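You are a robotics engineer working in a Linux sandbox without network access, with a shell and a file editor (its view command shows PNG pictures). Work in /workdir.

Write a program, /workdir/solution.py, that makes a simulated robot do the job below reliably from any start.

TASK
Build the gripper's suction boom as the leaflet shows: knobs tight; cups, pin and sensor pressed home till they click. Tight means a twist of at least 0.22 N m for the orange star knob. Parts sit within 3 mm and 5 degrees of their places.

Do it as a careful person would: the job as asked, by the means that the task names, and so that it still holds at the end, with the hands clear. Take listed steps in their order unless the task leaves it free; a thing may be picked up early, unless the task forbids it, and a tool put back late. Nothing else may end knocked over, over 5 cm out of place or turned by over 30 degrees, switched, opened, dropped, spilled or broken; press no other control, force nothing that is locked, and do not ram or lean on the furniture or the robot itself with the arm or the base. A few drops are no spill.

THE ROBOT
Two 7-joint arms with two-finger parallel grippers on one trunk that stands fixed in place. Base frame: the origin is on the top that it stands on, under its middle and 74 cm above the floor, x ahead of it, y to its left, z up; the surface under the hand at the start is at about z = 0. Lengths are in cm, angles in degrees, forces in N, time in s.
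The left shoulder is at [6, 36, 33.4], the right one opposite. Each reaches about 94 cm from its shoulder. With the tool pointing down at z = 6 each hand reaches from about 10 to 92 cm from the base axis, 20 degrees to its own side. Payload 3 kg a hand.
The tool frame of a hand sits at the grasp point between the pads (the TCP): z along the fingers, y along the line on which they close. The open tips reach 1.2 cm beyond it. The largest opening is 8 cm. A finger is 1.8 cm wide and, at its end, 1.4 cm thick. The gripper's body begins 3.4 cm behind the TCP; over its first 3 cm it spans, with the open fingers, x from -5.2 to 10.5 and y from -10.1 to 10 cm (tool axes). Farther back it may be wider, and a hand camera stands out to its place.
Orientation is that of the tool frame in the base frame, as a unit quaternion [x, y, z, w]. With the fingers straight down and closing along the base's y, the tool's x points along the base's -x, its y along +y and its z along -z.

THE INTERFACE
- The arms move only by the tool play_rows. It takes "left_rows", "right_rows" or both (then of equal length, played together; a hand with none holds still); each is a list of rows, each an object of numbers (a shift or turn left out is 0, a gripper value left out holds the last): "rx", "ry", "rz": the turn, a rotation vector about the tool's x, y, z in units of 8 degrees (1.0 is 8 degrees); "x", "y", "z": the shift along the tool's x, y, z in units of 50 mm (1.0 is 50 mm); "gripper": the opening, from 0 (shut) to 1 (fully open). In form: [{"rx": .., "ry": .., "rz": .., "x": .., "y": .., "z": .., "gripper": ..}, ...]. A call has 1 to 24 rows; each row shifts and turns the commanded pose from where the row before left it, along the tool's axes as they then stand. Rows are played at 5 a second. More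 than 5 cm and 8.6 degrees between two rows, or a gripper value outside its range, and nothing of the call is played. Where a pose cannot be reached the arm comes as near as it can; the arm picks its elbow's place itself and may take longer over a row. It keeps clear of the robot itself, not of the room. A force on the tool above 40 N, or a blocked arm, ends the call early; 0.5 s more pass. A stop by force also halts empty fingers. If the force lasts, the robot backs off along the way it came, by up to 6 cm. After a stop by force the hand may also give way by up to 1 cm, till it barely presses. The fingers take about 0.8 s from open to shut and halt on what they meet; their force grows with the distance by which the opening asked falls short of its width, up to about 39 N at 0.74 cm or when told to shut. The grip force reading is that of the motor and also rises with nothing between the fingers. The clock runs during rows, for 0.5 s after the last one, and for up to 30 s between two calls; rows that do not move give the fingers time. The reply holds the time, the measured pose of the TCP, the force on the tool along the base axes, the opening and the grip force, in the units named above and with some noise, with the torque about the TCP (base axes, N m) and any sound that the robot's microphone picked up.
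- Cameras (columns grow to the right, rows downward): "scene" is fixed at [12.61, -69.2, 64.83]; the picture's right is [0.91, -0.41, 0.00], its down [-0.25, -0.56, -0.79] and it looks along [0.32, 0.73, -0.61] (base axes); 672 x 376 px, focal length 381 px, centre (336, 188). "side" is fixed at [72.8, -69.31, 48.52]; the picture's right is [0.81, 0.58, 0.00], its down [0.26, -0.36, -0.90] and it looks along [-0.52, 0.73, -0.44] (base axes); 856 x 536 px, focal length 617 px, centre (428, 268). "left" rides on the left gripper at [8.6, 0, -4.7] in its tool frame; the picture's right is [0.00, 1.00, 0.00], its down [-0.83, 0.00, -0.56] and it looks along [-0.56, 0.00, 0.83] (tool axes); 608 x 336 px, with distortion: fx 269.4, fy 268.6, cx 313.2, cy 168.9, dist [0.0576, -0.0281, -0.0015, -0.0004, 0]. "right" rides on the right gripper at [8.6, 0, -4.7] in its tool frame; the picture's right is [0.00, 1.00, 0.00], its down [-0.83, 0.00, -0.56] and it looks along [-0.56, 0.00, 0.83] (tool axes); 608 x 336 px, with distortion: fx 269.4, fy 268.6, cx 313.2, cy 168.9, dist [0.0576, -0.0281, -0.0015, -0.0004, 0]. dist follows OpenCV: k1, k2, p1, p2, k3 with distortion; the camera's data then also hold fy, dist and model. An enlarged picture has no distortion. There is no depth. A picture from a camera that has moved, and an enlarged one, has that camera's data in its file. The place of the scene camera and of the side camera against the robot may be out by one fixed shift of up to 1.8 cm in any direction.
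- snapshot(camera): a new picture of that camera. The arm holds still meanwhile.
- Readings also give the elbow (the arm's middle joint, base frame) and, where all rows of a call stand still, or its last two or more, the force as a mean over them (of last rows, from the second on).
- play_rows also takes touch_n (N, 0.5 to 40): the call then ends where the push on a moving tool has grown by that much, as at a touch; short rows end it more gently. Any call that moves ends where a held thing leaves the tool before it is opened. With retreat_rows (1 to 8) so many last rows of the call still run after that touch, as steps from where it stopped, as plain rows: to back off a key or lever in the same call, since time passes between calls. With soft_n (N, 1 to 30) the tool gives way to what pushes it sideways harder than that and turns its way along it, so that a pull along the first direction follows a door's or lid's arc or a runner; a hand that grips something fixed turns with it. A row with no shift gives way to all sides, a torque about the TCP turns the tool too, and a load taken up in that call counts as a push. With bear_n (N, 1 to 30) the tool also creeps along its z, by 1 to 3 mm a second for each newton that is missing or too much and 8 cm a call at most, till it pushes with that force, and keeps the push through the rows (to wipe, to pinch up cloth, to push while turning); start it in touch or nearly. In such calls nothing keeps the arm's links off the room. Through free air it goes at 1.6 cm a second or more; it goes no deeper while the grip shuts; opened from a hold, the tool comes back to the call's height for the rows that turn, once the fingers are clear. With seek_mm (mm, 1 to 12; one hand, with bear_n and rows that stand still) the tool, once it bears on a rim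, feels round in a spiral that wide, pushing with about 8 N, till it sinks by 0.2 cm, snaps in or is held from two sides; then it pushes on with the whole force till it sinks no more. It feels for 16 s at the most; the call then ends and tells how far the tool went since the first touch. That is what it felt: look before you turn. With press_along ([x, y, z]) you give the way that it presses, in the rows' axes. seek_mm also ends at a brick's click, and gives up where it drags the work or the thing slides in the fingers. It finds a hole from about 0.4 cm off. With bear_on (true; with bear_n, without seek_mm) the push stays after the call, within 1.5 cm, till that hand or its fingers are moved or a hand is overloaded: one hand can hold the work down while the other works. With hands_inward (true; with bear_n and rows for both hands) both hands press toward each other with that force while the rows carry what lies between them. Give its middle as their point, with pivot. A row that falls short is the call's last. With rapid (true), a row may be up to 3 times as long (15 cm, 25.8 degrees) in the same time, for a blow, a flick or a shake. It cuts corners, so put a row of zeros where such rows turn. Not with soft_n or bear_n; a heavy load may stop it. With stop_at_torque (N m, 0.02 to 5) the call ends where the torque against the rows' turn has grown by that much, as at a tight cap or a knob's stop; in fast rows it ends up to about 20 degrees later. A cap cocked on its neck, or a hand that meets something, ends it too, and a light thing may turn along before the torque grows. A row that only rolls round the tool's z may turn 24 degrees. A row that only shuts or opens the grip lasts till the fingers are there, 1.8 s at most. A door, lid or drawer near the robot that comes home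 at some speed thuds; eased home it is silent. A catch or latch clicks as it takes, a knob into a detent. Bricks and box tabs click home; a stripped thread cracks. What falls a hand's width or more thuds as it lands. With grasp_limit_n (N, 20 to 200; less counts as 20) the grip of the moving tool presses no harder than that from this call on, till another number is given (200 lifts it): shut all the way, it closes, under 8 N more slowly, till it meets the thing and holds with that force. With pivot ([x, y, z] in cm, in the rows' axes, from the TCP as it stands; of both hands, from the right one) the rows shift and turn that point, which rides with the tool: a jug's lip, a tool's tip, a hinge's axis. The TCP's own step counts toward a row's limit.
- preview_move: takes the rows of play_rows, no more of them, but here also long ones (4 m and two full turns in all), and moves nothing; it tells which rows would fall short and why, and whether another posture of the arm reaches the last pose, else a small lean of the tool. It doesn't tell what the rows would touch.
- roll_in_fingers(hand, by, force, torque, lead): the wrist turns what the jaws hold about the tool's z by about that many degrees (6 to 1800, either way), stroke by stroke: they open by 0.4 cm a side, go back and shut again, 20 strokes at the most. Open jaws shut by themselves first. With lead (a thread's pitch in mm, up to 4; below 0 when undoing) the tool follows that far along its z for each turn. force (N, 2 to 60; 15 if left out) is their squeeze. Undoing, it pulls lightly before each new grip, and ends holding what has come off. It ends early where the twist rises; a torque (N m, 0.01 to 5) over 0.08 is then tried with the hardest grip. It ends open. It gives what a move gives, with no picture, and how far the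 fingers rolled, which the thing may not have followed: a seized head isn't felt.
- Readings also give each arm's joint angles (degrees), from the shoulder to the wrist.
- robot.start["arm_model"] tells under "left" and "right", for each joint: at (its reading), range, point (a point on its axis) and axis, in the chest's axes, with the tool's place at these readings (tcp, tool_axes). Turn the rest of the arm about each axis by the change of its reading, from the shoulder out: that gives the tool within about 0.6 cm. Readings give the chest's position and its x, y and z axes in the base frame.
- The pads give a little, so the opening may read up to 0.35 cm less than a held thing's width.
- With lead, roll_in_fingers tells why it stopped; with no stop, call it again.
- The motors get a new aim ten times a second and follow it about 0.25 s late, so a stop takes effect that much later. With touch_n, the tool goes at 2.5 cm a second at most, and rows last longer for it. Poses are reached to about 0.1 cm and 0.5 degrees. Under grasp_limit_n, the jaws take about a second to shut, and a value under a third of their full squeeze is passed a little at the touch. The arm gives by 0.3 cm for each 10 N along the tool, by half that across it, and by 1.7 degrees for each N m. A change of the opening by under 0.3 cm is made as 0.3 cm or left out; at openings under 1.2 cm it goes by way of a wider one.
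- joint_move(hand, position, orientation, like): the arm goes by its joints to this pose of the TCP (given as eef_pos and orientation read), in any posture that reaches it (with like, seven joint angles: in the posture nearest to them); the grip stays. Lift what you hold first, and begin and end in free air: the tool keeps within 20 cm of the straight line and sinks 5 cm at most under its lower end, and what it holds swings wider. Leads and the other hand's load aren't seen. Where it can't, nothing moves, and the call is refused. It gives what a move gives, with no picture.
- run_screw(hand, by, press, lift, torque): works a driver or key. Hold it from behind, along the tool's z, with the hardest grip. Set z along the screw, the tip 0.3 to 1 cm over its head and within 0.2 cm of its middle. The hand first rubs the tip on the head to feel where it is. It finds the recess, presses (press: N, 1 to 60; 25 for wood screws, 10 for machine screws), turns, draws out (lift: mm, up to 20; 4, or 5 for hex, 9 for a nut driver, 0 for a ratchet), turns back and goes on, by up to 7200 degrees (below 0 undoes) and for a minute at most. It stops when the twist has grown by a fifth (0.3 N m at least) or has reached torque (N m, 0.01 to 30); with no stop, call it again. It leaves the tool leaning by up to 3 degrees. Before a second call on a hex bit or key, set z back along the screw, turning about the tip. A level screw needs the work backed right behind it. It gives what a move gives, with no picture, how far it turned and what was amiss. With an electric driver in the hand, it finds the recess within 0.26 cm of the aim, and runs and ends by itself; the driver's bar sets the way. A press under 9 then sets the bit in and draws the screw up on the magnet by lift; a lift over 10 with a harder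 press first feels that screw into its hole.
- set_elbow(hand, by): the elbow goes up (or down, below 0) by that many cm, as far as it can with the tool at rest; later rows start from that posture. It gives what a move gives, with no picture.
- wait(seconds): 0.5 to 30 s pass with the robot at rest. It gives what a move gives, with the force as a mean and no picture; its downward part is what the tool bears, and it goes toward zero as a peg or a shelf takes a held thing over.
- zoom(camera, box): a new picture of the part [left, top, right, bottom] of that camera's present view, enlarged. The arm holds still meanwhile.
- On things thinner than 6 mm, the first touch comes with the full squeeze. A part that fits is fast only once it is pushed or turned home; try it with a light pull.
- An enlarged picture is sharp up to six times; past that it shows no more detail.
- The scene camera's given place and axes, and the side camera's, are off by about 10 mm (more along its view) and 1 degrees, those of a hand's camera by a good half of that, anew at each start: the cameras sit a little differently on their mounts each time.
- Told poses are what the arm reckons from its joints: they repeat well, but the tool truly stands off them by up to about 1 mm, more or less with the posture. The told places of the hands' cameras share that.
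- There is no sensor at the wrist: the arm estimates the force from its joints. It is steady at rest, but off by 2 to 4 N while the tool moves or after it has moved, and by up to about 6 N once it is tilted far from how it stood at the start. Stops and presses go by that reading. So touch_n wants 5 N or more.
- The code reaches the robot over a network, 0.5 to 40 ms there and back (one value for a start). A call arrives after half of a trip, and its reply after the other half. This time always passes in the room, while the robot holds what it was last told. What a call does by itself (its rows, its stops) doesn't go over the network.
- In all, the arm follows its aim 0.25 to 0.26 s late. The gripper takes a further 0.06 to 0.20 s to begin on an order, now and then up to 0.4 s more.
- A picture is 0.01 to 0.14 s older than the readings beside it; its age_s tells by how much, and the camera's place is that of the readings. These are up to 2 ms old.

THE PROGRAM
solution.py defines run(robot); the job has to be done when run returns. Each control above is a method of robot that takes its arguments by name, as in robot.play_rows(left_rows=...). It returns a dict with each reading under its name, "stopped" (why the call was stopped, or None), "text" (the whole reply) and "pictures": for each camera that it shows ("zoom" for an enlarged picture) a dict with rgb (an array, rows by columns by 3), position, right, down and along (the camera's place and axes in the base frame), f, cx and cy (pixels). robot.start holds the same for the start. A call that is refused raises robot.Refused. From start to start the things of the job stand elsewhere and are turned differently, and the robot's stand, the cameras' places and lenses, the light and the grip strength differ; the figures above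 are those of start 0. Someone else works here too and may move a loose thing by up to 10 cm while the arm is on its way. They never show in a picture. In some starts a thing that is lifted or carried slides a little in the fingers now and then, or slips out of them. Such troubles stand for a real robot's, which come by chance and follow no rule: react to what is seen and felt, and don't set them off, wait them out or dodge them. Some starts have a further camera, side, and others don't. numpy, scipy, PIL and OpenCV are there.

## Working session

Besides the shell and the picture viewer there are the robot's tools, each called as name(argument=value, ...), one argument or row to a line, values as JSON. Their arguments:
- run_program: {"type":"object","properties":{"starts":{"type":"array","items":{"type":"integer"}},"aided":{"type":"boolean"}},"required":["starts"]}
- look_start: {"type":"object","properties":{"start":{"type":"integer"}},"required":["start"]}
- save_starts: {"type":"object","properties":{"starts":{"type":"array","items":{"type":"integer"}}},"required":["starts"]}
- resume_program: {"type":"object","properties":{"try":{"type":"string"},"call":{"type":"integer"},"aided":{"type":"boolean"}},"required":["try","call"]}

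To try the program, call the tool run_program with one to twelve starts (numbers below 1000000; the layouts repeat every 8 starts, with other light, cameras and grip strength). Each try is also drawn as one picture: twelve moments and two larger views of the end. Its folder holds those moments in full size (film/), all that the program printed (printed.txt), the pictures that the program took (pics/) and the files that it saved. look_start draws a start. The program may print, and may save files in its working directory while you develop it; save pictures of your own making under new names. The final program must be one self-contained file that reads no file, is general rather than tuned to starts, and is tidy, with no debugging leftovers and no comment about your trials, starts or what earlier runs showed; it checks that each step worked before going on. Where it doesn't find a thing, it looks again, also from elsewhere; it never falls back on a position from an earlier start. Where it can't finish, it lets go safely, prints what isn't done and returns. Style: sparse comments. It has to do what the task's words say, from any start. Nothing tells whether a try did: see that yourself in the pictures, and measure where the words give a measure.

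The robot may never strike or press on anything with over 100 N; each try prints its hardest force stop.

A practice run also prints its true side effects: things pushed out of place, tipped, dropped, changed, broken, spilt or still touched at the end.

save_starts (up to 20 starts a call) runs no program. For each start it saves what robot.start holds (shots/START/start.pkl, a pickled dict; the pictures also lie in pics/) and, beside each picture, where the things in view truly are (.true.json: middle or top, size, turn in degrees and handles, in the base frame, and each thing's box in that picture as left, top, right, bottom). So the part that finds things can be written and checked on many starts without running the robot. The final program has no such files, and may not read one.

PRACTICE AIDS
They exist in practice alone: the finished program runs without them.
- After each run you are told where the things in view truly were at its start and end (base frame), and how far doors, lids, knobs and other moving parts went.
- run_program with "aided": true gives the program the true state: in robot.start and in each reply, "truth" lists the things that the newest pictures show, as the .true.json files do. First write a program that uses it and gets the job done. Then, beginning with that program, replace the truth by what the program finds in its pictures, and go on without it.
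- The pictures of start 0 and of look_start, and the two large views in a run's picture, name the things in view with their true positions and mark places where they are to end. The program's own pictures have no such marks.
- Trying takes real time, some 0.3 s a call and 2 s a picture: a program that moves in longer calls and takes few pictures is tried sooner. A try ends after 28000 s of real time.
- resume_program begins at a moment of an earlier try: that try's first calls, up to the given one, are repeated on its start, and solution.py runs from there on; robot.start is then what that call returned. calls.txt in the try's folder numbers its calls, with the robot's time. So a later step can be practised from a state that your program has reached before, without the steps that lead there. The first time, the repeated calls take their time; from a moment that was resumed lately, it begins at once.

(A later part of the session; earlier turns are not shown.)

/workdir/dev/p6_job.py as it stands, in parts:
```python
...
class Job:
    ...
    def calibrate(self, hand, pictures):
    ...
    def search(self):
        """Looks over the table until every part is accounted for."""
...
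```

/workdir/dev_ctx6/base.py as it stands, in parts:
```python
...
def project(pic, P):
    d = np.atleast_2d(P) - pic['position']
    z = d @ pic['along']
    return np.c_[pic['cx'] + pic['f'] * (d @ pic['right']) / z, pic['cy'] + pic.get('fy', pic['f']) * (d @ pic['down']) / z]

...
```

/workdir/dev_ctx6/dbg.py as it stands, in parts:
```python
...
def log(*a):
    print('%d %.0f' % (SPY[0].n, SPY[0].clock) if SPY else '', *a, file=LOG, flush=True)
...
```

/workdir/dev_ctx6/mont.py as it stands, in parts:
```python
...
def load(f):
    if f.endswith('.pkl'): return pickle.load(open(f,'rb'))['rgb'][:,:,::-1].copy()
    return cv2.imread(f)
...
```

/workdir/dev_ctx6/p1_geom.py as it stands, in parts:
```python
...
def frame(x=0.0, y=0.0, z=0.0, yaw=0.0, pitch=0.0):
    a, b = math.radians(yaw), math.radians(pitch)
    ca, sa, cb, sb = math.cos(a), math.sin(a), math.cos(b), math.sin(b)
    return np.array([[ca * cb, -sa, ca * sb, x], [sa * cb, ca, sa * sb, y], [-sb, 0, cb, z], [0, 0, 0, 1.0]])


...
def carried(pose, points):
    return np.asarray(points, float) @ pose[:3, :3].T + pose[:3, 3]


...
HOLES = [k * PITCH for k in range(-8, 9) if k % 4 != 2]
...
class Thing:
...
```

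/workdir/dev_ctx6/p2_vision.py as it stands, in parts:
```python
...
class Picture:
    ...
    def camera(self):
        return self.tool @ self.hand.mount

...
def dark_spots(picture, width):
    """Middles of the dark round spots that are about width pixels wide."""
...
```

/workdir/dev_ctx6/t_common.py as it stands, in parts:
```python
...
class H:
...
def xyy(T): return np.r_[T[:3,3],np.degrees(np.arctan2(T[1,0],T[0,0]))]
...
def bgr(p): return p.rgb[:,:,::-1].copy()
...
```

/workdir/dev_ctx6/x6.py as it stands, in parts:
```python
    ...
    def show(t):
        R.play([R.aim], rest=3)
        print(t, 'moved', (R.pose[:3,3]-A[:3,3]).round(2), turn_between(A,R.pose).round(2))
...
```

```bash
cd /workdir; show(){ echo "== $1 @$2"; awk -v a=$(($2-$3)) -v b=$(($2+$4)) '$1>=a && $1<=b' runs/030_start$1/log.txt | grep -v "PIC\|truth err\|preview" | sed 's/ E \[[^]]*\] sw [-0-9]* / /; s/; the commanded.*//' | cut -c1-210; }; show 3 153 7 0; show 5 205 7 0; show 16 169 5 0; show 16 965 6 0; show 17 156 5 0; show 20 1166 7 0; show 21 489 7 0; show 21 1019 6 0; show 25 703 7 0
```

```text
== 3 @153
146 237    l 12 {'touch_n': 8} [33.84, 59.3, 5.01] yaw 26 lean 0 F [1.8, -3.0, 1.1] Tz 0.0 op 2.56 0.0  
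147 238    l 2  [33.84, 59.29, 5.03] yaw 26 lean 0 F [1.8, -3.0, 1.1] Tz 0.0 op 2.56 0.1  
148 239    l 3 {'grasp_limit_n': 200} [33.84, 59.3, 5.03] yaw 26 lean 0 F [1.7, -2.9, 1.1] Tz 0.0 op 1.19 33.5  
149 239 NOTE arm [-0.   -0.01 -0.  ] [ 0.38  0.91 48.88]
150 241    l 5  [33.88, 59.31, 6.56] yaw 26 lean 0 F [1.9, -3.0, -2.0] Tz -0.11 op 1.19 34.5  
151 242    l 4  [33.86, 59.34, 11.07] yaw 26 lean 0 F [0.7, -2.2, -3.7] Tz -0.06 op 1.19 34.1  
153 247    l 24  [33.72, 3.48, 14.61] yaw -151 lean 0 F [1.4, 0.3, -1.4] Tz -0.06 op 0.0 26.2 stopped in row 24 (left hand): the held thing left the tool 
153 247 TROUBLE the left hand was stopped: stopped in row 24 (left hand): the held thing left the tool
== 5 @205
198 297    l 12 {'touch_n': 8} [48.64, 28.65, 5.05] yaw -60 lean 0 F [-1.6, 0.4, 0.6] Tz 0.01 op 2.59 0.0  
199 298    l 2  [48.65, 28.66, 5.05] yaw -60 lean 0 F [-1.3, 0.4, 0.7] Tz -0.18 op 2.59 0.1  
200 299    l 3 {'grasp_limit_n': 200} [48.66, 28.66, 5.05] yaw -60 lean 0 F [-0.9, 0.4, 0.6] Tz -0.19 op 1.2 32.8  
201 299 NOTE arm [0.01 0.04 0.  ] [ 0.47  0.99 44.46]
202 301    l 5  [48.65, 28.59, 6.51] yaw -60 lean 0 F [-0.9, 0.2, -0.8] Tz -0.2 op 1.2 33.5  
203 302    l 4  [48.67, 28.64, 11.03] yaw -60 lean 0 F [-0.9, -0.4, -1.6] Tz -0.33 op 1.2 33.1  
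205 305    l 24  [50.98, 11.84, 12.44] yaw -40 lean 0 F [-0.9, 1.1, 0.5] Tz -0.07 op 0.0 25.5 stopped in row 9 (left hand): the held thing left the tool 
205 305 TROUBLE the left hand was stopped: stopped in row 9 (left hand): the held thing left the tool
== 16 @169
164 251    l 13 {'touch_n': 8} [32.63, 38.45, 4.96] yaw 3 lean 12 F [1.5, -0.9, 0.2] Tz 0.15 op 2.6 0.1  
165 252    l 2  [32.61, 38.47, 4.98] yaw 3 lean 12 F [1.5, -1.0, 0.1] Tz 0.15 op 2.6 0.0  
166 253    l 3 {'grasp_limit_n': 200} [32.61, 38.47, 4.98] yaw 3 lean 12 F [1.4, -1.2, -0.1] Tz 0.16 op 1.2 28.1  
167 253 NOTE arm [-0.01 -0.03 -0.  ] [ 0.42  1.   33.54]
168 255    l 5  [32.56, 38.47, 6.53] yaw 3 lean 12 F [-1.4, -0.4, -2.6] Tz -0.03 op 1.2 28.5  
169 256    l 4  [32.55, 38.46, 10.96] yaw 3 lean 12 F [-1.0, -1.5, -0.5] Tz -0.02 op 0.0 22.1 stopped in row 4 (left hand): the held thing left the tool 
169 256 TROUBLE the left hand was stopped: stopped in row 4 (left hand): the held thing left the tool
== 16 @965
959 1589    r 1  [32.03, -36.97, 12.36] yaw 45 lean 24 F [2.9, -0.5, 0.4] Tz 0.04 op 3.16 0.2  
960 1592    r 12 {'touch_n': 8} [32.0, -36.98, 6.41] yaw 45 lean 24 F [2.6, -1.0, 1.2] Tz 0.08 op 3.16 0.0  
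961 1593    r 2  [32.0, -36.98, 6.4] yaw 45 lean 24 F [2.6, -0.8, 0.9] Tz 0.07 op 3.16 0.1  
962 1594    r 3 {'grasp_limit_n': 200} [32.0, -36.98, 6.39] yaw 45 lean 24 F [2.6, -1.0, 1.1] Tz 0.07 op 1.8 28.5  
963 1594 NOTE sensor [-0.02 -0.02 -0.  ] [ 0.21  0.54 36.57]
964 1596    r 5  [31.98, -37.02, 7.88] yaw 45 lean 24 F [2.5, -0.7, -0.9] Tz -0.34 op 1.8 28.4  
965 1597    r 4  [31.93, -37.0, 12.37] yaw 45 lean 24 F [2.2, -0.3, 0.6] Tz 0.01 op 0.0 21.4 stopped in row 4 (right hand): the held thing left the tool 
965 1597 TROUBLE the right hand was stopped: stopped in row 4 (right hand): the held thing left the tool
== 17 @156
151 165    l 1  [29.14, 15.06, 8.31] yaw 3 lean 12 F [-0.1, -1.1, 2.5] Tz -0.01 op 4.46 0.2  
152 168    l 13 {'touch_n': 8} [29.16, 15.05, 2.29] yaw 3 lean 12 F [0.5, -0.7, 1.3] Tz 0.09 op 4.46 0.1  
153 169    l 2  [29.15, 15.05, 2.28] yaw 3 lean 12 F [0.5, -0.8, 1.2] Tz 0.09 op 4.46 0.1  
154 171    l 3 {'grasp_limit_n': 200} [29.15, 15.05, 2.27] yaw 3 lean 12 F [0.4, -0.9, 1.5] Tz 0.08 op 3.04 33.9  
155 171 NOTE knob [0. 0. 0.] [0. 0. 0.]
156 172    l 5  [29.15, 15.12, 3.78] yaw 3 lean 12 F [0.3, -0.3, -0.7] Tz -0.2 op 0.0 26.7 stopped in row 5 (left hand): the held thing left the tool 
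156 172 TROUBLE the left hand was stopped: stopped in row 5 (left hand): the held thing left the tool
== 20 @1166
1159 1870    r 13 {'touch_n': 8} [32.0, -31.99, 6.41] yaw 30 lean 24 F [0.0, -1.5, -0.2] Tz 0.0 op 3.16 0.1  
1160 1871    r 2  [31.98, -31.99, 6.42] yaw 30 lean 24 F [0.0, -1.5, -0.3] Tz 0.0 op 3.16 0.1  
1161 1872    r 3 {'grasp_limit_n': 200} [31.98, -31.99, 6.42] yaw 30 lean 24 F [0.2, -1.8, -0.3] Tz -0.01 op 1.78 29.6  
1162 1872 NOTE sensor [ 0.07 -0.01  0.  ] [ 0.2   0.41 24.38]
1163 1874    r 5  [31.97, -31.96, 7.92] yaw 30 lean 24 F [0.3, -2.5, -2.8] Tz -0.19 op 1.78 30.1  
1164 1876    r 4  [31.97, -31.98, 12.41] yaw 30 lean 24 F [-0.4, -1.1, -2.7] Tz -0.25 op 1.78 29.8  
1166 1878    r 24  [39.82, -16.8, 18.46] yaw 67 lean 23 F [1.7, -1.6, 0.2] Tz -0.08 op 0.0 23.8 stopped in row 11 (right hand): the held thing left the tool {'heard': 'thud'}
1166 1878 TROUBLE the right hand was stopped: stopped in row 11 (right hand): the held thing left the tool
== 21 @489
482 826    r 12 {'touch_n': 8} [18.1, 7.01, 2.26] yaw 10 lean 0 F [-1.1, -0.5, -0.6] Tz 0.04 op 4.14 0.1  {'hardest press of base, trunk or arm so far': '50 N'}
483 826    r 2  [18.09, 7.0, 2.28] yaw 10 lean 0 F [-1.0, -0.7, -0.6] Tz 0.03 op 4.14 0.0  {'hardest press of base, trunk or arm so far': '50 N'}
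484 828    r 3 {'grasp_limit_n': 200} [18.09, 7.0, 2.28] yaw 10 lean 0 F [-1.4, -0.4, -0.8] Tz 0.03 op 2.99 38.2  {'hardest press of base, trunk or arm so far': '50 N'}
485 828 NOTE knob [-0.02 -0.04 -0.  ] [ 0.4   0.98 18.45]
486 830    r 5  [18.06, 7.0, 3.84] yaw 10 lean 0 F [0.2, -1.4, -1.4] Tz -0.03 op 2.99 38.7  {'hardest press of base, trunk or arm so far': '50 N'}
487 831    r 4  [18.03, 6.97, 8.3] yaw 10 lean 0 F [0.8, -1.7, -2.8] Tz -0.07 op 2.99 37.9  {'hardest press of base, trunk or arm so far': '50 N'}
489 833    r 24  [21.1, 5.33, 9.55] yaw 52 lean 0 F [0.2, -1.2, -2.6] Tz -0.13 op 0.0 19.0 stopped in row 7 (right hand): the held thing left the tool {'hardest press of base, trunk or arm so far': '50 N'}
489 833 TROUBLE the right hand was stopped: stopped in row 7 (right hand): the held thing left the tool
== 21 @1019
1013 1795    l 1  [45.62, 18.64, 8.43] yaw -30 lean 0 F [1.1, 0.4, 0.8] Tz 0.1 op 3.4 0.1  {'hardest press of base, trunk or arm so far': '50 N'}
1014 1798    l 13 {'touch_n': 8} [45.62, 18.61, 2.42] yaw -30 lean 0 F [0.5, 0.3, 2.2] Tz 0.03 op 3.4 0.1  {'hardest press of base, trunk or arm so far': '50 N'}
1015 1799    l 2  [45.62, 18.61, 2.43] yaw -30 lean 0 F [0.5, 0.3, 2.3] Tz 0.02 op 3.4 0.0  {'hardest press of base, trunk or arm so far': '50 N'}
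1016 1801    l 3 {'grasp_limit_n': 200} [45.62, 18.61, 2.43] yaw -30 lean 0 F [0.5, 0.2, 2.4] Tz 0.02 op 2.0 38.1  {'hardest press of base, trunk or arm so far': '50 N'}
1017 1801 NOTE spring [0.03 0.01 0.  ] [ 0.41  1.   22.05]
1018 1803    l 5  [45.59, 18.67, 3.88] yaw -30 lean 0 F [0.7, 0.1, 0.1] Tz -0.08 op 2.0 37.7  {'hardest press of base, trunk or arm so far': '50 N'}
1019 1804    l 4  [45.59, 18.62, 8.39] yaw -30 lean 0 F [1.1, 0.7, 0.3] Tz 0.13 op 0.0 29.1 stopped in row 4 (left hand): the held thing left the tool {'hardest press of base, trunk or arm so far': '50 N'}
1019 1804 TROUBLE the left hand was stopped: stopped in row 4 (left hand): the held thing left the tool
== 25 @703
696 891    r 13 {'touch_n': 8} [38.91, 17.9, 2.3] yaw 139 lean 0 F [2.2, 2.2, -0.3] Tz 0.15 op 4.5 0.0  
697 892    r 2  [38.91, 17.91, 2.33] yaw 139 lean 0 F [2.2, 2.3, -0.3] Tz 0.15 op 4.5 0.2  
698 893    r 3 {'grasp_limit_n': 200} [38.9, 17.91, 2.33] yaw 139 lean 0 F [1.9, 2.3, 0.1] Tz 0.1 op 3.12 33.2  
699 893 NOTE knob [-0.04 -0.02 -0.  ] [ 0.36  0.62 17.4 ]
700 895    r 5  [38.89, 17.92, 3.79] yaw 139 lean 0 F [2.3, 0.8, -1.6] Tz -0.08 op 3.12 32.8  
701 896    r 4  [38.96, 17.9, 8.31] yaw 139 lean 0 F [0.7, 0.1, -0.4] Tz -0.22 op 3.12 33.0  
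703 898    r 12  [33.17, 20.66, 13.55] yaw 164 lean 0 F [0.6, -0.2, -1.7] Tz -0.04 op 0.0 26.1 stopped in row 6 (right hand): the held thing left the tool {'heard': 'thud'}
703 898 TROUBLE the right hand was stopped: stopped in row 6 (right hand): the held thing left the tool
```

```bash
cd /workdir; cat > dev/show.sh <<'E'
# usage: show.sh RUN FROM TO
awk -v a=$2 -v b=$3 '$1>=a && $1<=b' /workdir/runs/$1/log.txt | grep -v " PIC \|preview" | sed "s/; the commanded.*//; s/{'hardest press[^}]*}//; s/the held thing left the tool/LEFT/; s/ (left hand)\| (right hand)//" | cut -c1-${4:-200}
E
sh dev/show.sh 030_start21 200 232; sh dev/show.sh 030_start21 800 826;  sh dev/show.sh 030_start21 936 941; sh dev/show.sh 030_start21 1222 1231
```

```text
200 291    l 5  [48.5, 28.56, 6.46] yaw -61 lean 0 F [-0.1, -0.6, -1.8] Tz -0.02 op 1.2 37.8 E [21 31 62] sw -4  
201 292    l 4  [48.51, 28.63, 10.99] yaw -61 lean 0 F [1.6, 1.1, -1.7] Tz 0.03 op 1.2 38.3 E [17 33 64] sw -2  
203 297    l 24  [38.62, -19.4, 15.2] yaw -5 lean 0 F [1.5, 1.8, -1.6] Tz -0.01 op 1.2 38.0 E [17 16 57] sw -1  
204 299    l 4  [34.97, -23.46, 15.22] yaw 0 lean 0 F [1.5, 0.8, -0.7] Tz 0.13 op 1.2 38.1 E [16 15 56] sw -1  
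205 300    l 3  [34.97, -23.45, 15.21] yaw 0 lean 0 F [1.6, 0.9, -0.7] Tz 0.13 op 1.2 37.2 E [16 15 56] sw -1  
206 300 HOLD arm [ 0.   -0.   -0.05] [-0.   -0.17  0.04] [  0.53   0.87 104.  ]
206 300 HOLD arm [ 0.02 -0.   -0.1 ] [-0.05 -0.03 -0.  ] [  0.54   0.87 104.  ]
206 300     truth err [-0.02  0.05 -0.04] yaw -0.2 tilt 0 vs 0.1
207 303    l 5  [34.93, -23.56, 12.79] yaw 0 lean 0 F [1.5, 0.9, 1.0] Tz 0.14 op 1.2 37.4 E [16 14 55] sw -1  
208 308    l 24 {'touch_n': 6.0} [34.93, -23.56, 10.44] yaw 1 lean 0 F [1.0, 0.8, 1.2] Tz 0.23 op 1.2 37.7 E [16 13 54] sw -3  
209 310    l 9 {'touch_n': 6.0} [34.95, -23.58, 10.19] yaw 0 lean 0 F [0.6, 1.2, 2.6] Tz 0.28 op 1.2 37.4 E [16 13 54] sw -2 stopped in row 6: TOUCH 
209 310 HEIGHT arm 0 0.01
210 311    l 3  [34.95, -23.58, 10.19] yaw 1 lean 0 F [0.6, 1.4, 2.6] Tz 0.28 op 2.6 0.1 E [16 13 54] sw -2  
211 313    l 6  [34.9, -23.54, 15.21] yaw 0 lean 0 F [0.8, 0.6, 0.9] Tz 0.07 op 2.6 0.1 E [16 14 56] sw -2  
212 313 CONFIRM arm [ 0.01 -0.06 -0.06] [ 0.42  0.92 56.94]
212 313     truth err [-0.05  0.09 -0.05] yaw -0.0 tilt 0 vs 0.0
212 313 STEP OK Step(kind='arm', stud=4, place=(0, -16.5, 5.2, 0))
214 326    l 24  [43.3, 25.37, 50.19] yaw 0 lean 0 F [0.6, 0.3, -0.6] Tz -0.06 op 2.6 0.0 E [ 0 46 64] sw 15  
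215 328    l 10  [41.05, 29.44, 54.17] yaw -0 lean 0 F [2.1, 0.1, -0.6] Tz 0.22 op 2.6 0.1 E [-2 46 63] sw 16 stopped in row 5: the arm was blocked (forearm on something outside) {'the left forearm le
215 328 TROUBLE the left hand was stopped: stopped in row 5: the arm was blocked (forearm on something outside)
217 338    l 5  [39.0, 32.47, 57.68] yaw -0 lean 1 F [0.3, 0.7, -0.1] Tz 0.04 op 2.6 0.0 E [-4 46 63] sw 19 stopped in row 3: the arm was blocked {'the left forearm leant on something, up to 20 N': ''
217 338 TROUBLE the left hand was stopped: stopped in row 3: the arm was blocked
219 349    l 4  [38.52, 33.06, 58.48] yaw -0 lean 0 F [1.2, 2.3, 0.4] Tz 0.01 op 2.6 0.0 E [-5 45 63] sw 17 stopped in row 2: the arm was blocked {'the left forearm leant on something, up to 49 N': ''
219 349 TROUBLE the left hand was stopped: stopped in row 2: the arm was blocked
221 359    l 4  [35.96, 36.02, 62.01] yaw 0 lean 0 F [0.8, 0.0, -0.1] Tz 0.08 op 2.6 0.1 E [-6 45 63] sw 20  
224 364    r 22  [29.06, -41.97, 15.13] yaw -75 lean 34 F [2.0, 0.2, -1.7] Tz -0.01 op 8.0 0.1 E [  0 -41  65] sw -13  
226 364 EXAMINE block [ 28.1  -38.54   0.    -6.26   0.  ] -> [ 28.11 -38.51   0.    -6.22   0.  ] [ 0.58  0.98 63.51]
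226 364     truth err [ 0.01 -0.01  0.  ] yaw -0.2 tilt 0 vs 0.0
227 364 PLAN block right stage 15.78 Grasp(u=1.9, z=3.0, width=0, spin=315, tilt=-12, skew=0, stroke=0, cost=3.475, use='drag', roll=-14) [0. 0. 1.] [ 30.6  -36.84   0.    -6.22   0.  ]
229 374    r 10  [28.81, -38.88, 10.6] yaw -48 lean 18 F [3.2, -2.2, -3.5] Tz -0.04 op 0.0 29.8 E [  5 -41  66] sw -10  
230 374 LAST [ 0.01 -0.  ] [ 0.48  0.75 88.16]
230 374     truth err [ 0.02 -0.02  0.  ] yaw -0.2 tilt 0 vs 0.0
231 376    r 1  [28.88, -38.95, 10.59] yaw -48 lean 18 F [2.8, -1.4, -3.4] Tz 0.03 op 0.0 29.3 E [  5 -41  66] sw -9  
232 380    r 15 {'touch_n': 8} [28.8, -38.96, 4.92] yaw -48 lean 18 F [2.1, -0.5, 0.0] Tz 0.06 op 0.0 29.4 E [ 15 -36  65] sw 1  
800 1406    l 3 {'grasp_limit_n': 200} [41.59, 12.41, 2.34] yaw 168 lean 0 F [1.0, -0.3, 1.5] Tz 0.13 op 3.27 37.8 E [26 31 59] sw 12  
801 1406     truth err [0.   0.01 0.  ] yaw 0.5 tilt 0 vs 0.0
801 1406 NOTE knob [0.05 0.01 0.  ] [ 0.48  0.98 18.75]
801 1406     truth err [0.06 0.02 0.  ] yaw 0.1 tilt 0 vs 0.0
802 1407    l 5  [41.57, 12.35, 3.81] yaw 168 lean 0 F [0.1, 1.3, -1.1] Tz 0.05 op 3.38 0.1 E [24 31 60] sw 12  
803 1409    l 4  [41.59, 12.35, 8.3] yaw 168 lean 0 F [0.7, 0.9, -1.1] Tz 0.07 op 3.24 38.3 E [20 32 63] sw 9  
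805 1414    l 24  [29.98, -23.58, 13.46] yaw -120 lean 0 F [0.8, 1.5, 0.1] Tz 0.02 op 3.24 37.6 E [21 17 55] sw 18  
806 1415    l 1  [30.0, -23.58, 13.48] yaw -120 lean 0 F [0.8, 1.4, 0.2] Tz 0.04 op 3.24 38.5 E [21 17 55] sw 18  
807 1416    l 3  [30.0, -23.58, 13.47] yaw -119 lean 0 F [0.4, 1.5, 0.3] Tz 0.08 op 3.24 37.9 E [21 17 55] sw 18  
808 1416 HOLD knob [-0.01 -0.04 -0.03] [ 0.   -0.12 -0.  ] [ 0.09  0.95 58.8 ]
808 1416 HOLD knob [-0.01 -0.   -0.37] [ 1.04 -0.53 -0.  ] [ 0.52  0.99 59.85]
808 1416     truth err [-0.01 -0.01  0.43] yaw 1.2 tilt 1 vs 0.2
808 1416 SLID
808 1416     truth err [ 0.01 -0.02  0.06] yaw 1.2 tilt 1 vs 1.4
809 1418    l 3  [29.9, -23.58, 12.3] yaw -119 lean 1 F [1.0, 0.8, 0.9] Tz 0.1 op 3.24 37.8 E [22 17 55] sw 19  
810 1420    l 15 {'touch_n': 6.0} [29.94, -23.6, 11.68] yaw -119 lean 1 F [1.4, 1.3, 2.0] Tz 0.16 op 2.97 38.0 E [22 17 54] sw 19 stopped in row 8: TOUCH 
810 1420 HEIGHT knob 0 0.77
811 1422    l 5  [29.9, -23.58, 11.67] yaw -143 lean 1 F [1.7, 1.6, 0.6] Tz 0.09 op 2.97 38.3 E [23 17 54] sw 22  
812 1423    l 6  [29.9, -23.58, 11.67] yaw -143 lean 1 F [3.4, -3.4, -11.1] Tz 0.06 op 2.97 38.5 E [23 17 54] sw 22  
812 1423 PULL 0.0
813 1424    l 3  [29.9, -23.58, 11.67] yaw -143 lean 1 F [1.6, 1.7, -0.1] Tz 0.07 op 2.97 37.9 E [23 17 54] sw 22  
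814 1426    l 3  [29.9, -23.58, 11.67] yaw -144 lean 1 F [1.7, 1.0, 0.5] Tz 0.03 op 4.55 0.1 E [23 17 54] sw 22  
815 1427    l 4  [29.88, -23.53, 11.69] yaw -123 lean 1 F [0.9, 0.6, 1.9] Tz 0.12 op 4.55 0.1 E [22 17 54] sw 20  
816 1429    l 3 {'grasp_limit_n': 24} [29.95, -23.55, 11.69] yaw -123 lean 1 F [3.0, -2.6, 2.2] Tz 0.05 op 3.29 21.8 E [22 17 54] sw 20  
817 1432    l 15  [29.94, -23.46, 11.67] yaw 121 lean 1 F [1.3, 5.2, 1.4] Tz 0.19 op 3.29 21.8 E [27 19 52] sw 35  
817 1432 STROKE 116.0 3.29 3.29
818 1434    l 3  [29.94, -23.45, 11.67] yaw 121 lean 1 F [0.5, 0.2, 0.2] Tz 0.16 op 4.51 0.0 E [27 19 52] sw 35  
819 1438    l 16  [29.82, -23.52, 11.62] yaw -119 lean 1 F [2.0, 0.7, 1.8] Tz 0.12 op 4.51 0.1 E [22 17 55] sw 19  
820 1440    l 3 {'grasp_limit_n': 24} [29.98, -23.57, 11.64] yaw -119 lean 1 F [3.6, 2.7, 2.1] Tz 0.1 op 3.29 22.7 E [22 17 54] sw 19  
821 1443    l 15  [29.97, -23.47, 11.59] yaw 121 lean 1 F [1.4, 6.2, 2.2] Tz 0.11 op 3.29 21.8 E [27 19 52] sw 35  
821 1443 STROKE 236.0 3.29 3.29
822 1445    l 3  [29.97, -23.47, 11.59] yaw 120 lean 1 F [1.0, 1.3, 0.9] Tz 0.1 op 4.49 0.0 E [27 19 52] sw 35  
823 1449    l 17  [29.88, -23.58, 11.6] yaw -119 lean 1 F [1.5, 1.0, 0.6] Tz 0.14 op 4.49 0.0 E [22 17 54] sw 19  
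824 1450    l 3 {'grasp_limit_n': 24} [29.92, -23.6, 11.61] yaw -119 lean 1 F [1.8, 0.8, 0.7] Tz 0.15 op 3.29 22.5 E [22 17 54] sw 19  
825 1454    l 15  [29.92, -23.44, 11.58] yaw 121 lean 1 F [-0.4, 6.1, 2.5] Tz 0.09 op 3.29 21.9 E [27 19 52] sw 35  
825 1454 STROKE 356.0 3.29 3.29
826 1456    l 3  [29.92, -23.44, 11.57] yaw 120 lean 1 F [0.5, 0.6, 1.0] Tz 0.08 op 4.49 0.2 E [27 19 52] sw 35  
936 1696    l 4  [29.82, -23.52, 10.78] yaw -179 lean 1 F [-1.5, 4.7, 3.0] Tz 0.33 op 3.33 22.8 E [24 17 53] sw 26  
937 1698    l 4  [29.91, -23.47, 10.76] yaw 151 lean 1 F [0.6, 3.8, 1.0] Tz 0.04 op 3.06 21.3 E [26 18 52] sw 31  
938 1700    l 4  [29.97, -23.52, 10.74] yaw 121 lean 1 F [3.4, 3.9, 1.7] Tz 0.55 op 3.31 22.7 E [27 19 52] sw 35  
938 1700 STROKE 2756.0 3.33 3.31
939 1702    l 3  [29.97, -23.52, 10.73] yaw 121 lean 1 F [0.6, 0.2, 1.1] Tz 0.12 op 4.53 0.1 E [27 19 52] sw 35  
940 1703    l 6  [29.83, -23.58, 15.7] yaw 121 lean 1 F [1.2, -0.5, 0.8] Tz -0.03 op 4.53 0.1 E [26 20 54] sw 33  
940 1703 TROUBLE the knob did not come tight
941 1705    l 0 {'hand': 'left', 'by': 25} [29.86, -23.62, 15.74] yaw 121 lean 1 F [0.4, -0.4, -1.3] Tz 0.04 op 4.53 0.0 E [15 16 57] sw 3  {'left hand out of reach, approached as far as the arm can':
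1222 2077 CONFIRM sensor [-0.02 -0.02  0.04] [ 0.29  0.8  39.79]
1222 2077     truth err [ 0.02 -0.01 -0.05]  tilt 0 vs 0.0
1222 2077 STEP OK Step(kind='sensor', stud=2, place=(5, 0, 1.9))
1225 2079    r 6  [29.08, 1.97, 20.38] yaw 105 lean 34 F [1.9, -1.1, -3.2] Tz 0.04 op 3.17 0.0 E [ 13 -25  63] sw -5  
1226 2079 EXAMINE block [30.02 -1.47  5.2  -0.47  0.  ] -> [30.   -1.49  5.2  -0.49  0.  ] [ 0.55  0.92 51.33]
1226 2079     truth err [0.   0.01 0.  ] yaw -0.5 tilt 0 vs 0.0
1228 2085    r 24  [29.43, -47.95, 13.79] yaw -15 lean 34 F [1.7, -1.8, -4.8] Tz -0.01 op 3.17 0.0 E [ 10 -39  66] sw -2  
1230 2085 EXAMINE pin [ 26.   -46.98   0.5    0.06   0.  ] -> [ 26.05 -47.04   0.5    0.06   0.  ] [ 0.13  1.   21.06]
1230 2085     truth err [ 0.05 -0.04 -0.05]  tilt 0 vs 0.0
1230 2085 TROUBLE the pin is not where it was
```

View /workdir/runs/030_start21/film.png

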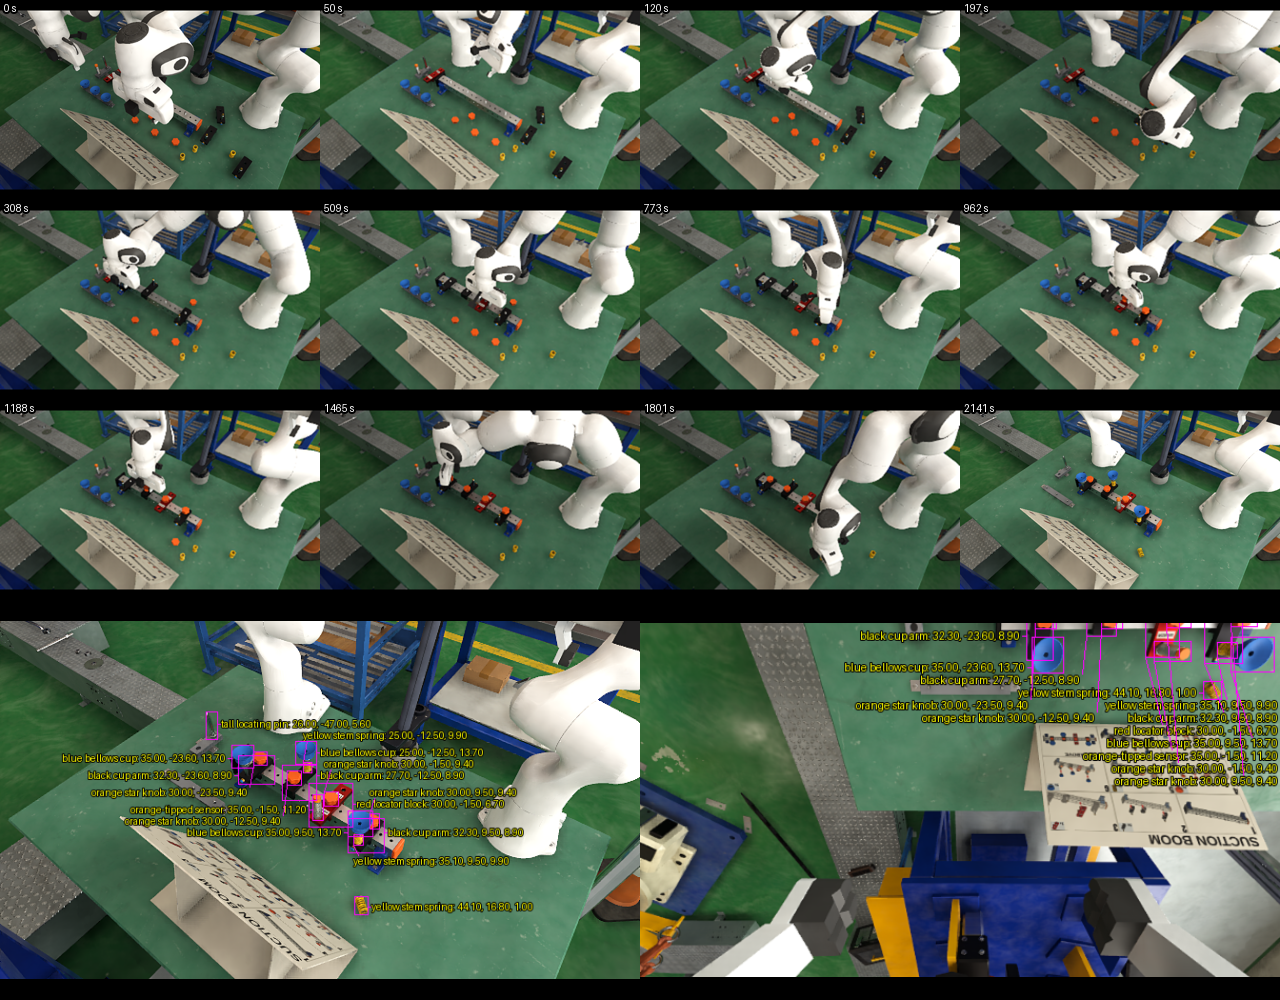

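```bash
cd /workdir; ls runs/030_start21/pics | head; ls runs/030_start21/film; grep "^215 \|^217 \|^219 " runs/030_start21/log.txt | grep " l " | cut -c150-700; python - <<'E'
import glob,re,numpy as np
for d in sorted(glob.glob('runs/030_*')):
    E={'l':[],'r':[]}
    for l in open(d+'/log.txt'):
        m=re.search(r'^\d+ \d+    ([lr]) .* E \[([^\]]*)\]',l)
        if m: E[m[1]].append([float(x) for x in m[2].split()])
    print(d[5:],*[(k,np.min(v,0)[0],np.min(v,0)[1],np.max(v,0)[1]) for k,v in E.items() if v])
E
```

```text
000_left.json
000_left.png
000_right.json
000_right.png
000_scene.json
000_scene.png
000_side.json
000_side.png
006_zoom.json
006_zoom.png
00_0s.png
01_50s.png
02_120s.png
03_197s.png
04_308s.png
05_509s.png
06_773s.png
07_962s.png
08_1188s.png
09_1465s.png
10_1801s.png
11_2141s.png
as blocked (forearm on something outside) {'the left forearm leant on something, up to 53 N': '', 'hardest press of base, trunk or arm so far': '50 N'}
 blocked {'the left forearm leant on something, up to 20 N': '', 'hardest press of base, trunk or arm so far': '50 N'}
 blocked {'the left forearm leant on something, up to 49 N': '', 'hardest press of base, trunk or arm so far': '50 N'}
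030_start14 ('l', np.float64(-7.0), np.float64(13.0), np.float64(43.0)) ('r', np.float64(-7.0), np.float64(-49.0), np.float64(-11.0))
030_start15 ('l', np.float64(-7.0), np.float64(33.0), np.float64(38.0)) ('r', np.float64(-7.0), np.float64(-38.0), np.float64(-19.0))
030_start16 ('l', np.float64(-12.0), np.float64(11.0), np.float64(45.0)) ('r', np.float64(-7.0), np.float64(-43.0), np.float64(-6.0))
030_start17 ('l', np.float64(-24.0), np.float64(14.0), np.float64(61.0)) ('r', np.float64(-7.0), np.float64(-47.0), np.float64(-7.0))
030_start18 ('l', np.float64(-10.0), np.float64(9.0), np.float64(42.0)) ('r', np.float64(-8.0), np.float64(-54.0), np.float64(-9.0))
030_start19 ('l', np.float64(-12.0), np.float64(14.0), np.float64(57.0)) ('r', np.float64(-7.0), np.float64(-46.0), np.float64(-11.0))
030_start20 ('l', np.float64(-7.0), np.float64(13.0), np.float64(48.0)) ('r', np.float64(-7.0), np.float64(-51.0), np.float64(-12.0))
030_start21 ('l', np.float64(-8.0), np.float64(13.0), np.float64(46.0)) ('r', np.float64(-7.0), np.float64(-47.0), np.float64(-8.0))
030_start22 ('l', np.float64(-7.0), np.float64(13.0), np.float64(44.0)) ('r', np.float64(-7.0), np.float64(-48.0), np.float64(-11.0))
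030_start25 ('l', np.float64(-20.0), np.float64(13.0), np.float64(58.0)) ('r', np.float64(-7.0), np.float64(-46.0), np.float64(-9.0))
030_start3 ('l', np.float64(-9.0), np.float64(13.0), np.float64(50.0)) ('r', np.float64(-7.0), np.float64(-44.0), np.float64(-14.0))
030_start5 ('l', np.float64(-7.0), np.float64(17.0), np.float64(42.0)) ('r', np.float64(-8.0), np.float64(-44.0), np.float64(-18.0))
```

look_start(
  start=21,
)

```text
clock: 0.0
left_eef_pos: [53.04, 6.8, 32.28]
left_orientation: [0.0, 1.0, 0.0, 0.0]
left_wrist_force: [0.0, 0.0, 0.0]
left_torque: [0.0, 0.0, 0.0]
left_opening: 8.0
left_grip_force: 0.2
left_joint angles: [26.2, 1.6, 5.6, 118.0, -0.2, 60.4, 31.9]
left_elbow: [13.79, 31.28, 64.79]
right_eef_pos: [52.31, -30.93, 32.77]
right_orientation: [0.0, 1.0, 0.0, 0.0]
right_wrist_force: [0.0, 0.0, 0.0]
right_torque: [0.0, 0.0, 0.0]
right_opening: 8.0
right_grip_force: 0.1
right_joint angles: [1.6, -13.6, 4.4, 134.4, 1.2, 59.2, 5.3]
right_elbow: [6.51, -35.3, 66.09]
chest position: [0.01, -0.0, 33.39]
chest axes: [[1.0, 0.0, 0.0], [0.0, 1.0, 0.0], [0.0, 0.0, 1.0]]
pictures: runs/031_start21/pics/000_scene.png, runs/031_start21/pics/000_right.png, runs/031_start21/pics/000_left.png, runs/031_start21/pics/000_side.png
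```

```bash
cd /workdir; python - <<'E'
import cv2,json,numpy as np
out=[]
for n in ('scene','side'):
    im=cv2.imread(f'runs/030_start21/pics/000_{n}.png'); d=json.load(open(f'runs/030_start21/pics/000_{n}.json')); print(n,{k:d[k] for k in d if k in('position','along','f')})
    out.append(cv2.resize(im,(800,int(800*im.shape[0]/im.shape[1]))))
cv2.imwrite('tmp/a.png',np.vstack(out))
import pickle,glob
for f in sorted(glob.glob('shots/*/start.pkl'),key=lambda f:int(f.split('/')[1])):
    s=pickle.load(open(f,'rb')); print(f.split('/')[1],{k:np.round(v['position']).tolist() for k,v in s['pictures'].items() if k not in('left','right')}, np.round(s['left_elbow']),np.round(s['right_elbow']))
E
```

```text
scene {'position': [79.15, 34.07, 86.16], 'along': [-0.4996, -0.3824, -0.7773], 'f': 442.7}
side {'position': [-23.44, -121.59, 41.63], 'along': [0.399, 0.8931, -0.208], 'f': 736.3}
0 {'scene': [13.0, -69.0, 65.0], 'side': [73.0, -69.0, 49.0]} [-1. 36. 65.] [ 16. -34.  64.]
1 {'scene': [122.0, 10.0, 154.0], 'side': [-0.0, -3.0, 103.0]} [ 2. 34. 66.] [ 17. -27.  63.]
2 {'scene': [16.0, -66.0, 74.0], 'side': [24.0, -117.0, 44.0]} [10. 34. 66.] [ 12. -33.  65.]
3 {'scene': [91.0, 62.0, 72.0], 'side': [3.0, 4.0, 105.0]} [ 1. 34. 66.] [ 22. -26.  60.]
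4 {'scene': [104.0, 17.0, 77.0], 'side': [2.0, -69.0, 56.0]} [ 4. 35. 66.] [ 20. -33.  63.]
5 {'scene': [99.0, -54.0, 111.0], 'side': [5.0, -89.0, 51.0]} [ 9. 34. 66.] [ 12. -36.  66.]
6 {'scene': [105.0, -57.0, 103.0], 'side': [-5.0, -3.0, 105.0]} [16. 33. 64.] [ 12. -35.  65.]
7 {'scene': [-9.0, 2.0, 86.0], 'side': [51.0, -78.0, 48.0]} [ 4. 35. 66.] [ 10. -34.  66.]
8 {'scene': [101.0, -19.0, 73.0], 'side': [6.0, 7.0, 109.0]} [ 6. 35. 66.] [ 12. -34.  65.]
9 {'scene': [34.0, -53.0, 71.0], 'side': [-77.0, 107.0, 114.0]} [ 2. 34. 66.] [ 19. -25.  61.]
10 {'scene': [25.0, -72.0, 66.0], 'side': [-1.0, -145.0, 79.0]} [ 7. 35. 66.] [ 13. -34.  65.]
11 {'scene': [-9.0, 2.0, 86.0], 'side': [60.0, -95.0, 70.0]} [-1. 35. 65.] [ 14. -29.  64.]
12 {'scene': [18.0, -69.0, 67.0], 'side': [95.0, -94.0, 62.0]} [ 9. 36. 66.] [ 24. -30.  60.]
13 {'scene': [10.0, -105.0, 97.0], 'side': [-6.0, 3.0, 109.0]} [16. 31. 64.] [  8. -36.  66.]
14 {'scene': [21.0, -82.0, 69.0], 'side': [-1.0, -0.0, 107.0]} [16. 32. 64.] [  9. -36.  66.]
15 {'scene': [32.0, -61.0, 81.0], 'side': [9.0, 2.0, 109.0]} [18. 35. 64.] [ 17. -33.  64.]
```

View /workdir/tmp/a.png

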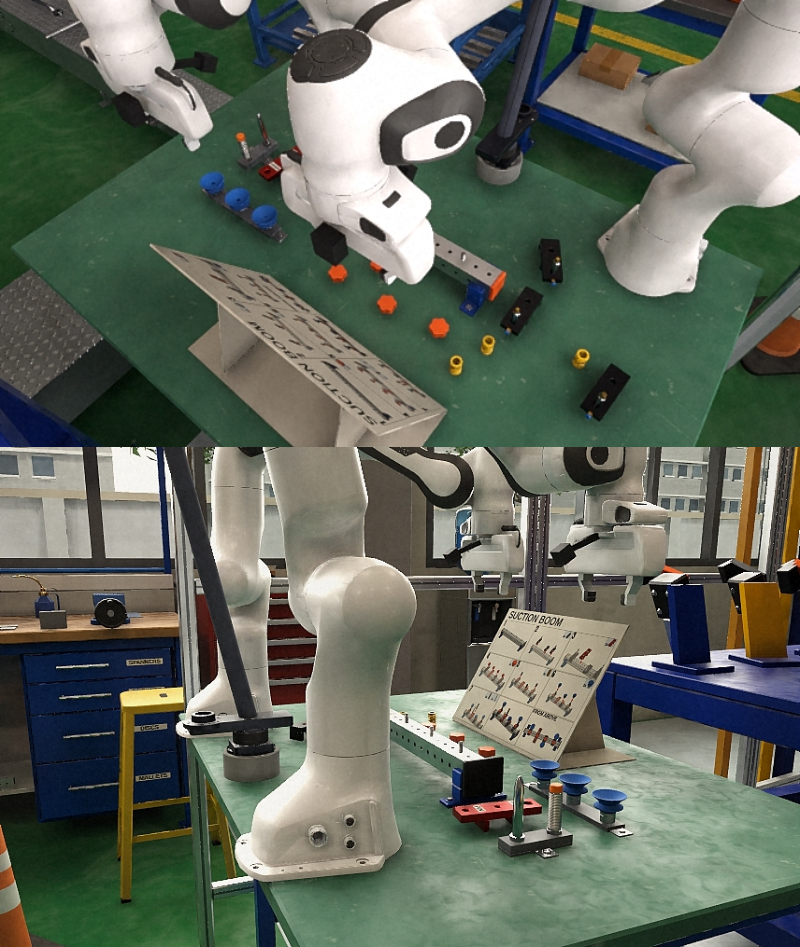

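```bash
cd /workdir; python - <<'E'
import glob,re,numpy as np
for d in sorted(glob.glob('runs/0[23]*')):
    n=int(d.split('start')[1])
    if n%8 not in(5,6) or not glob.glob(d+'/log.txt'): continue
    prev=None;seen=set()
    for l in open(d+'/log.txt'):
        m=re.search(r'^(\d+) \d+    l (\d+) .*?\[([^\]]*)\] yaw (\S+) lean (\S+) .* E \[([^\]]*)\] sw (\S+)',l)
        if m:
            e=[float(x) for x in m[6].split()]; p=[round(float(x)) for x in m[3].split(',')]
            if e[1]>=42 and (not prev or prev[1][1]<e[1]): print(d[5:],m[1],prev and prev[0],'->',p,'yaw',m[4],'lean',m[5],'E',e,'sw',m[7])
            prev=(p,e)
E
python - <<'E'
import json,numpy as np
def ray(n,u,v):
    d=json.load(open(f'/workdir/runs/030_start21/pics/000_{n}.json')); 
    return np.array(d['position']),np.array(d['along'])+np.array(d['right'])*(u-d['cx'])/d['f']+np.array(d['down'])*(v-d['cy'])/d['f'],d
for n in('scene','side'): print(ray(n,0,0)[2])
E
```

```text
026_start6 194 [43, 25, 51] -> [36, 36, 62] yaw -0 lean 0 E [-7.0, 42.0, 63.0] sw 13
030_start14 77 [33, -7, 19] -> [38, 34, 59] yaw 1 lean 2 E [-6.0, 43.0, 63.0] sw 13
030_start14 199 [44, 25, 50] -> [36, 36, 62] yaw -0 lean 0 E [-6.0, 43.0, 63.0] sw 15
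030_start21 214 [35, -24, 15] -> [43, 25, 50] yaw 0 lean 0 E [0.0, 46.0, 64.0] sw 15
030_start21 944 [45, 24, 27] -> [33, 42, 34] yaw -0 lean 34 E [-2.0, 43.0, 64.0] sw 15
030_start21 956 [33, 8, 34] -> [36, 36, 62] yaw 0 lean 0 E [-5.0, 46.0, 62.0] sw 21
030_start21 1033 [33, 8, 34] -> [36, 36, 62] yaw -0 lean 0 E [-6.0, 44.0, 63.0] sw 17
030_start21 1089 [25, -13, 16] -> [39, 30, 55] yaw -19 lean 2 E [-5.0, 44.0, 63.0] sw 12
030_start21 1246 [33, 8, 34] -> [36, 36, 62] yaw -0 lean 0 E [-6.0, 45.0, 63.0] sw 20
030_start21 1270 [40, 15, 18] -> [37, 33, 56] yaw -21 lean 5 E [-8.0, 43.0, 62.0] sw 10
030_start22 77 [32, -6, 19] -> [37, 34, 59] yaw 0 lean 2 E [-6.0, 44.0, 63.0] sw 15
030_start22 198 [35, -24, 15] -> [43, 25, 50] yaw 0 lean 6 E [0.0, 42.0, 65.0] sw 8
030_start22 199 [43, 25, 50] -> [36, 36, 62] yaw -0 lean 0 E [-6.0, 44.0, 63.0] sw 18
030_start5 249 [45, 22, 13] -> [36, 36, 62] yaw -0 lean 0 E [-6.0, 42.0, 63.0] sw 12
{'position': [79.15, 34.07, 86.16], 'right': [-0.6079, 0.794, 0.0], 'down': [0.6172, 0.4725, -0.6291], 'along': [-0.4996, -0.3824, -0.7773], 'f': 442.7, 'cx': 336.0, 'cy': 188.0, 'age_s': 0.03}
{'position': [-23.44, -121.59, 41.63], 'right': [0.913, -0.4079, 0.0], 'down': [-0.0848, -0.1899, -0.9781], 'along': [0.399, 0.8931, -0.208], 'f': 736.3, 'cx': 428.0, 'cy': 268.0, 'age_s': 0.033}
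```

```bash
cd /workdir; export OMP_NUM_THREADS=1 OPENBLAS_NUM_THREADS=1; cat > dev/t15.py <<'E'
exec(open('dev/t_common.py').read())
class Hd:
    def __init__(s,y): s.shoulder=[6,y,33]; s.pose=frame()
d='runs/030_start15'; fs=sorted(glob.glob(d+'/p0*.pkl')); pics=[load(f) for f in fs]
hands={}
for p in pics:
    h=hands.setdefault(p.d['side'],H(p.d['told'])); h.told_mount=p.d['told']; p.hand=h
boom=Thing('boom',frame(29.43,3.33,0,0.38))
ims=[]
for p in [p for p in pics if p.d['side']=='right']:
    sp=dark_spots(p, 0.7 * p.f / (p.camera[2, 3] - 7) * abs(p.camera[2, 2])); im=bgr(p)
    for u in sp: cv2.circle(im,tuple(int(x) for x in u),6,(0,0,255),1)
    for u in p.project(carried(boom.pose,[(0,v,7) for v in HOLES])): cv2.circle(im,tuple(int(x) for x in u),1,(255,0,255),-1)
    ims.append(im); print(p.name,len(sp))
cv2.imwrite('tmp/a.png',np.vstack([np.hstack(ims[k:k+2]) for k in (0,2,4)]))
print(calibrate(hands['right'],[p for p in pics[:8] if p.d['side']=='right'],boom),xyy(boom.pose))
E
python dev/t15.py
```

```text
runs/030_start15/p0019.pkl 7
runs/030_start15/p0022.pkl 11
runs/030_start15/p0025.pkl 34
runs/030_start15/p0028.pkl 19
runs/030_start15/p0031.pkl 6
runs/030_start15/p0034.pkl 6
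runs/030_start15/p0037.pkl 6
runs/030_start15/p0040.pkl 5
runs/030_start15/p0043.pkl 3
runs/030_start15/p0046.pkl 6
runs/030_start15/p0050.pkl 5
15.212800740277636 [27.182  2.826  0.     0.116]
```

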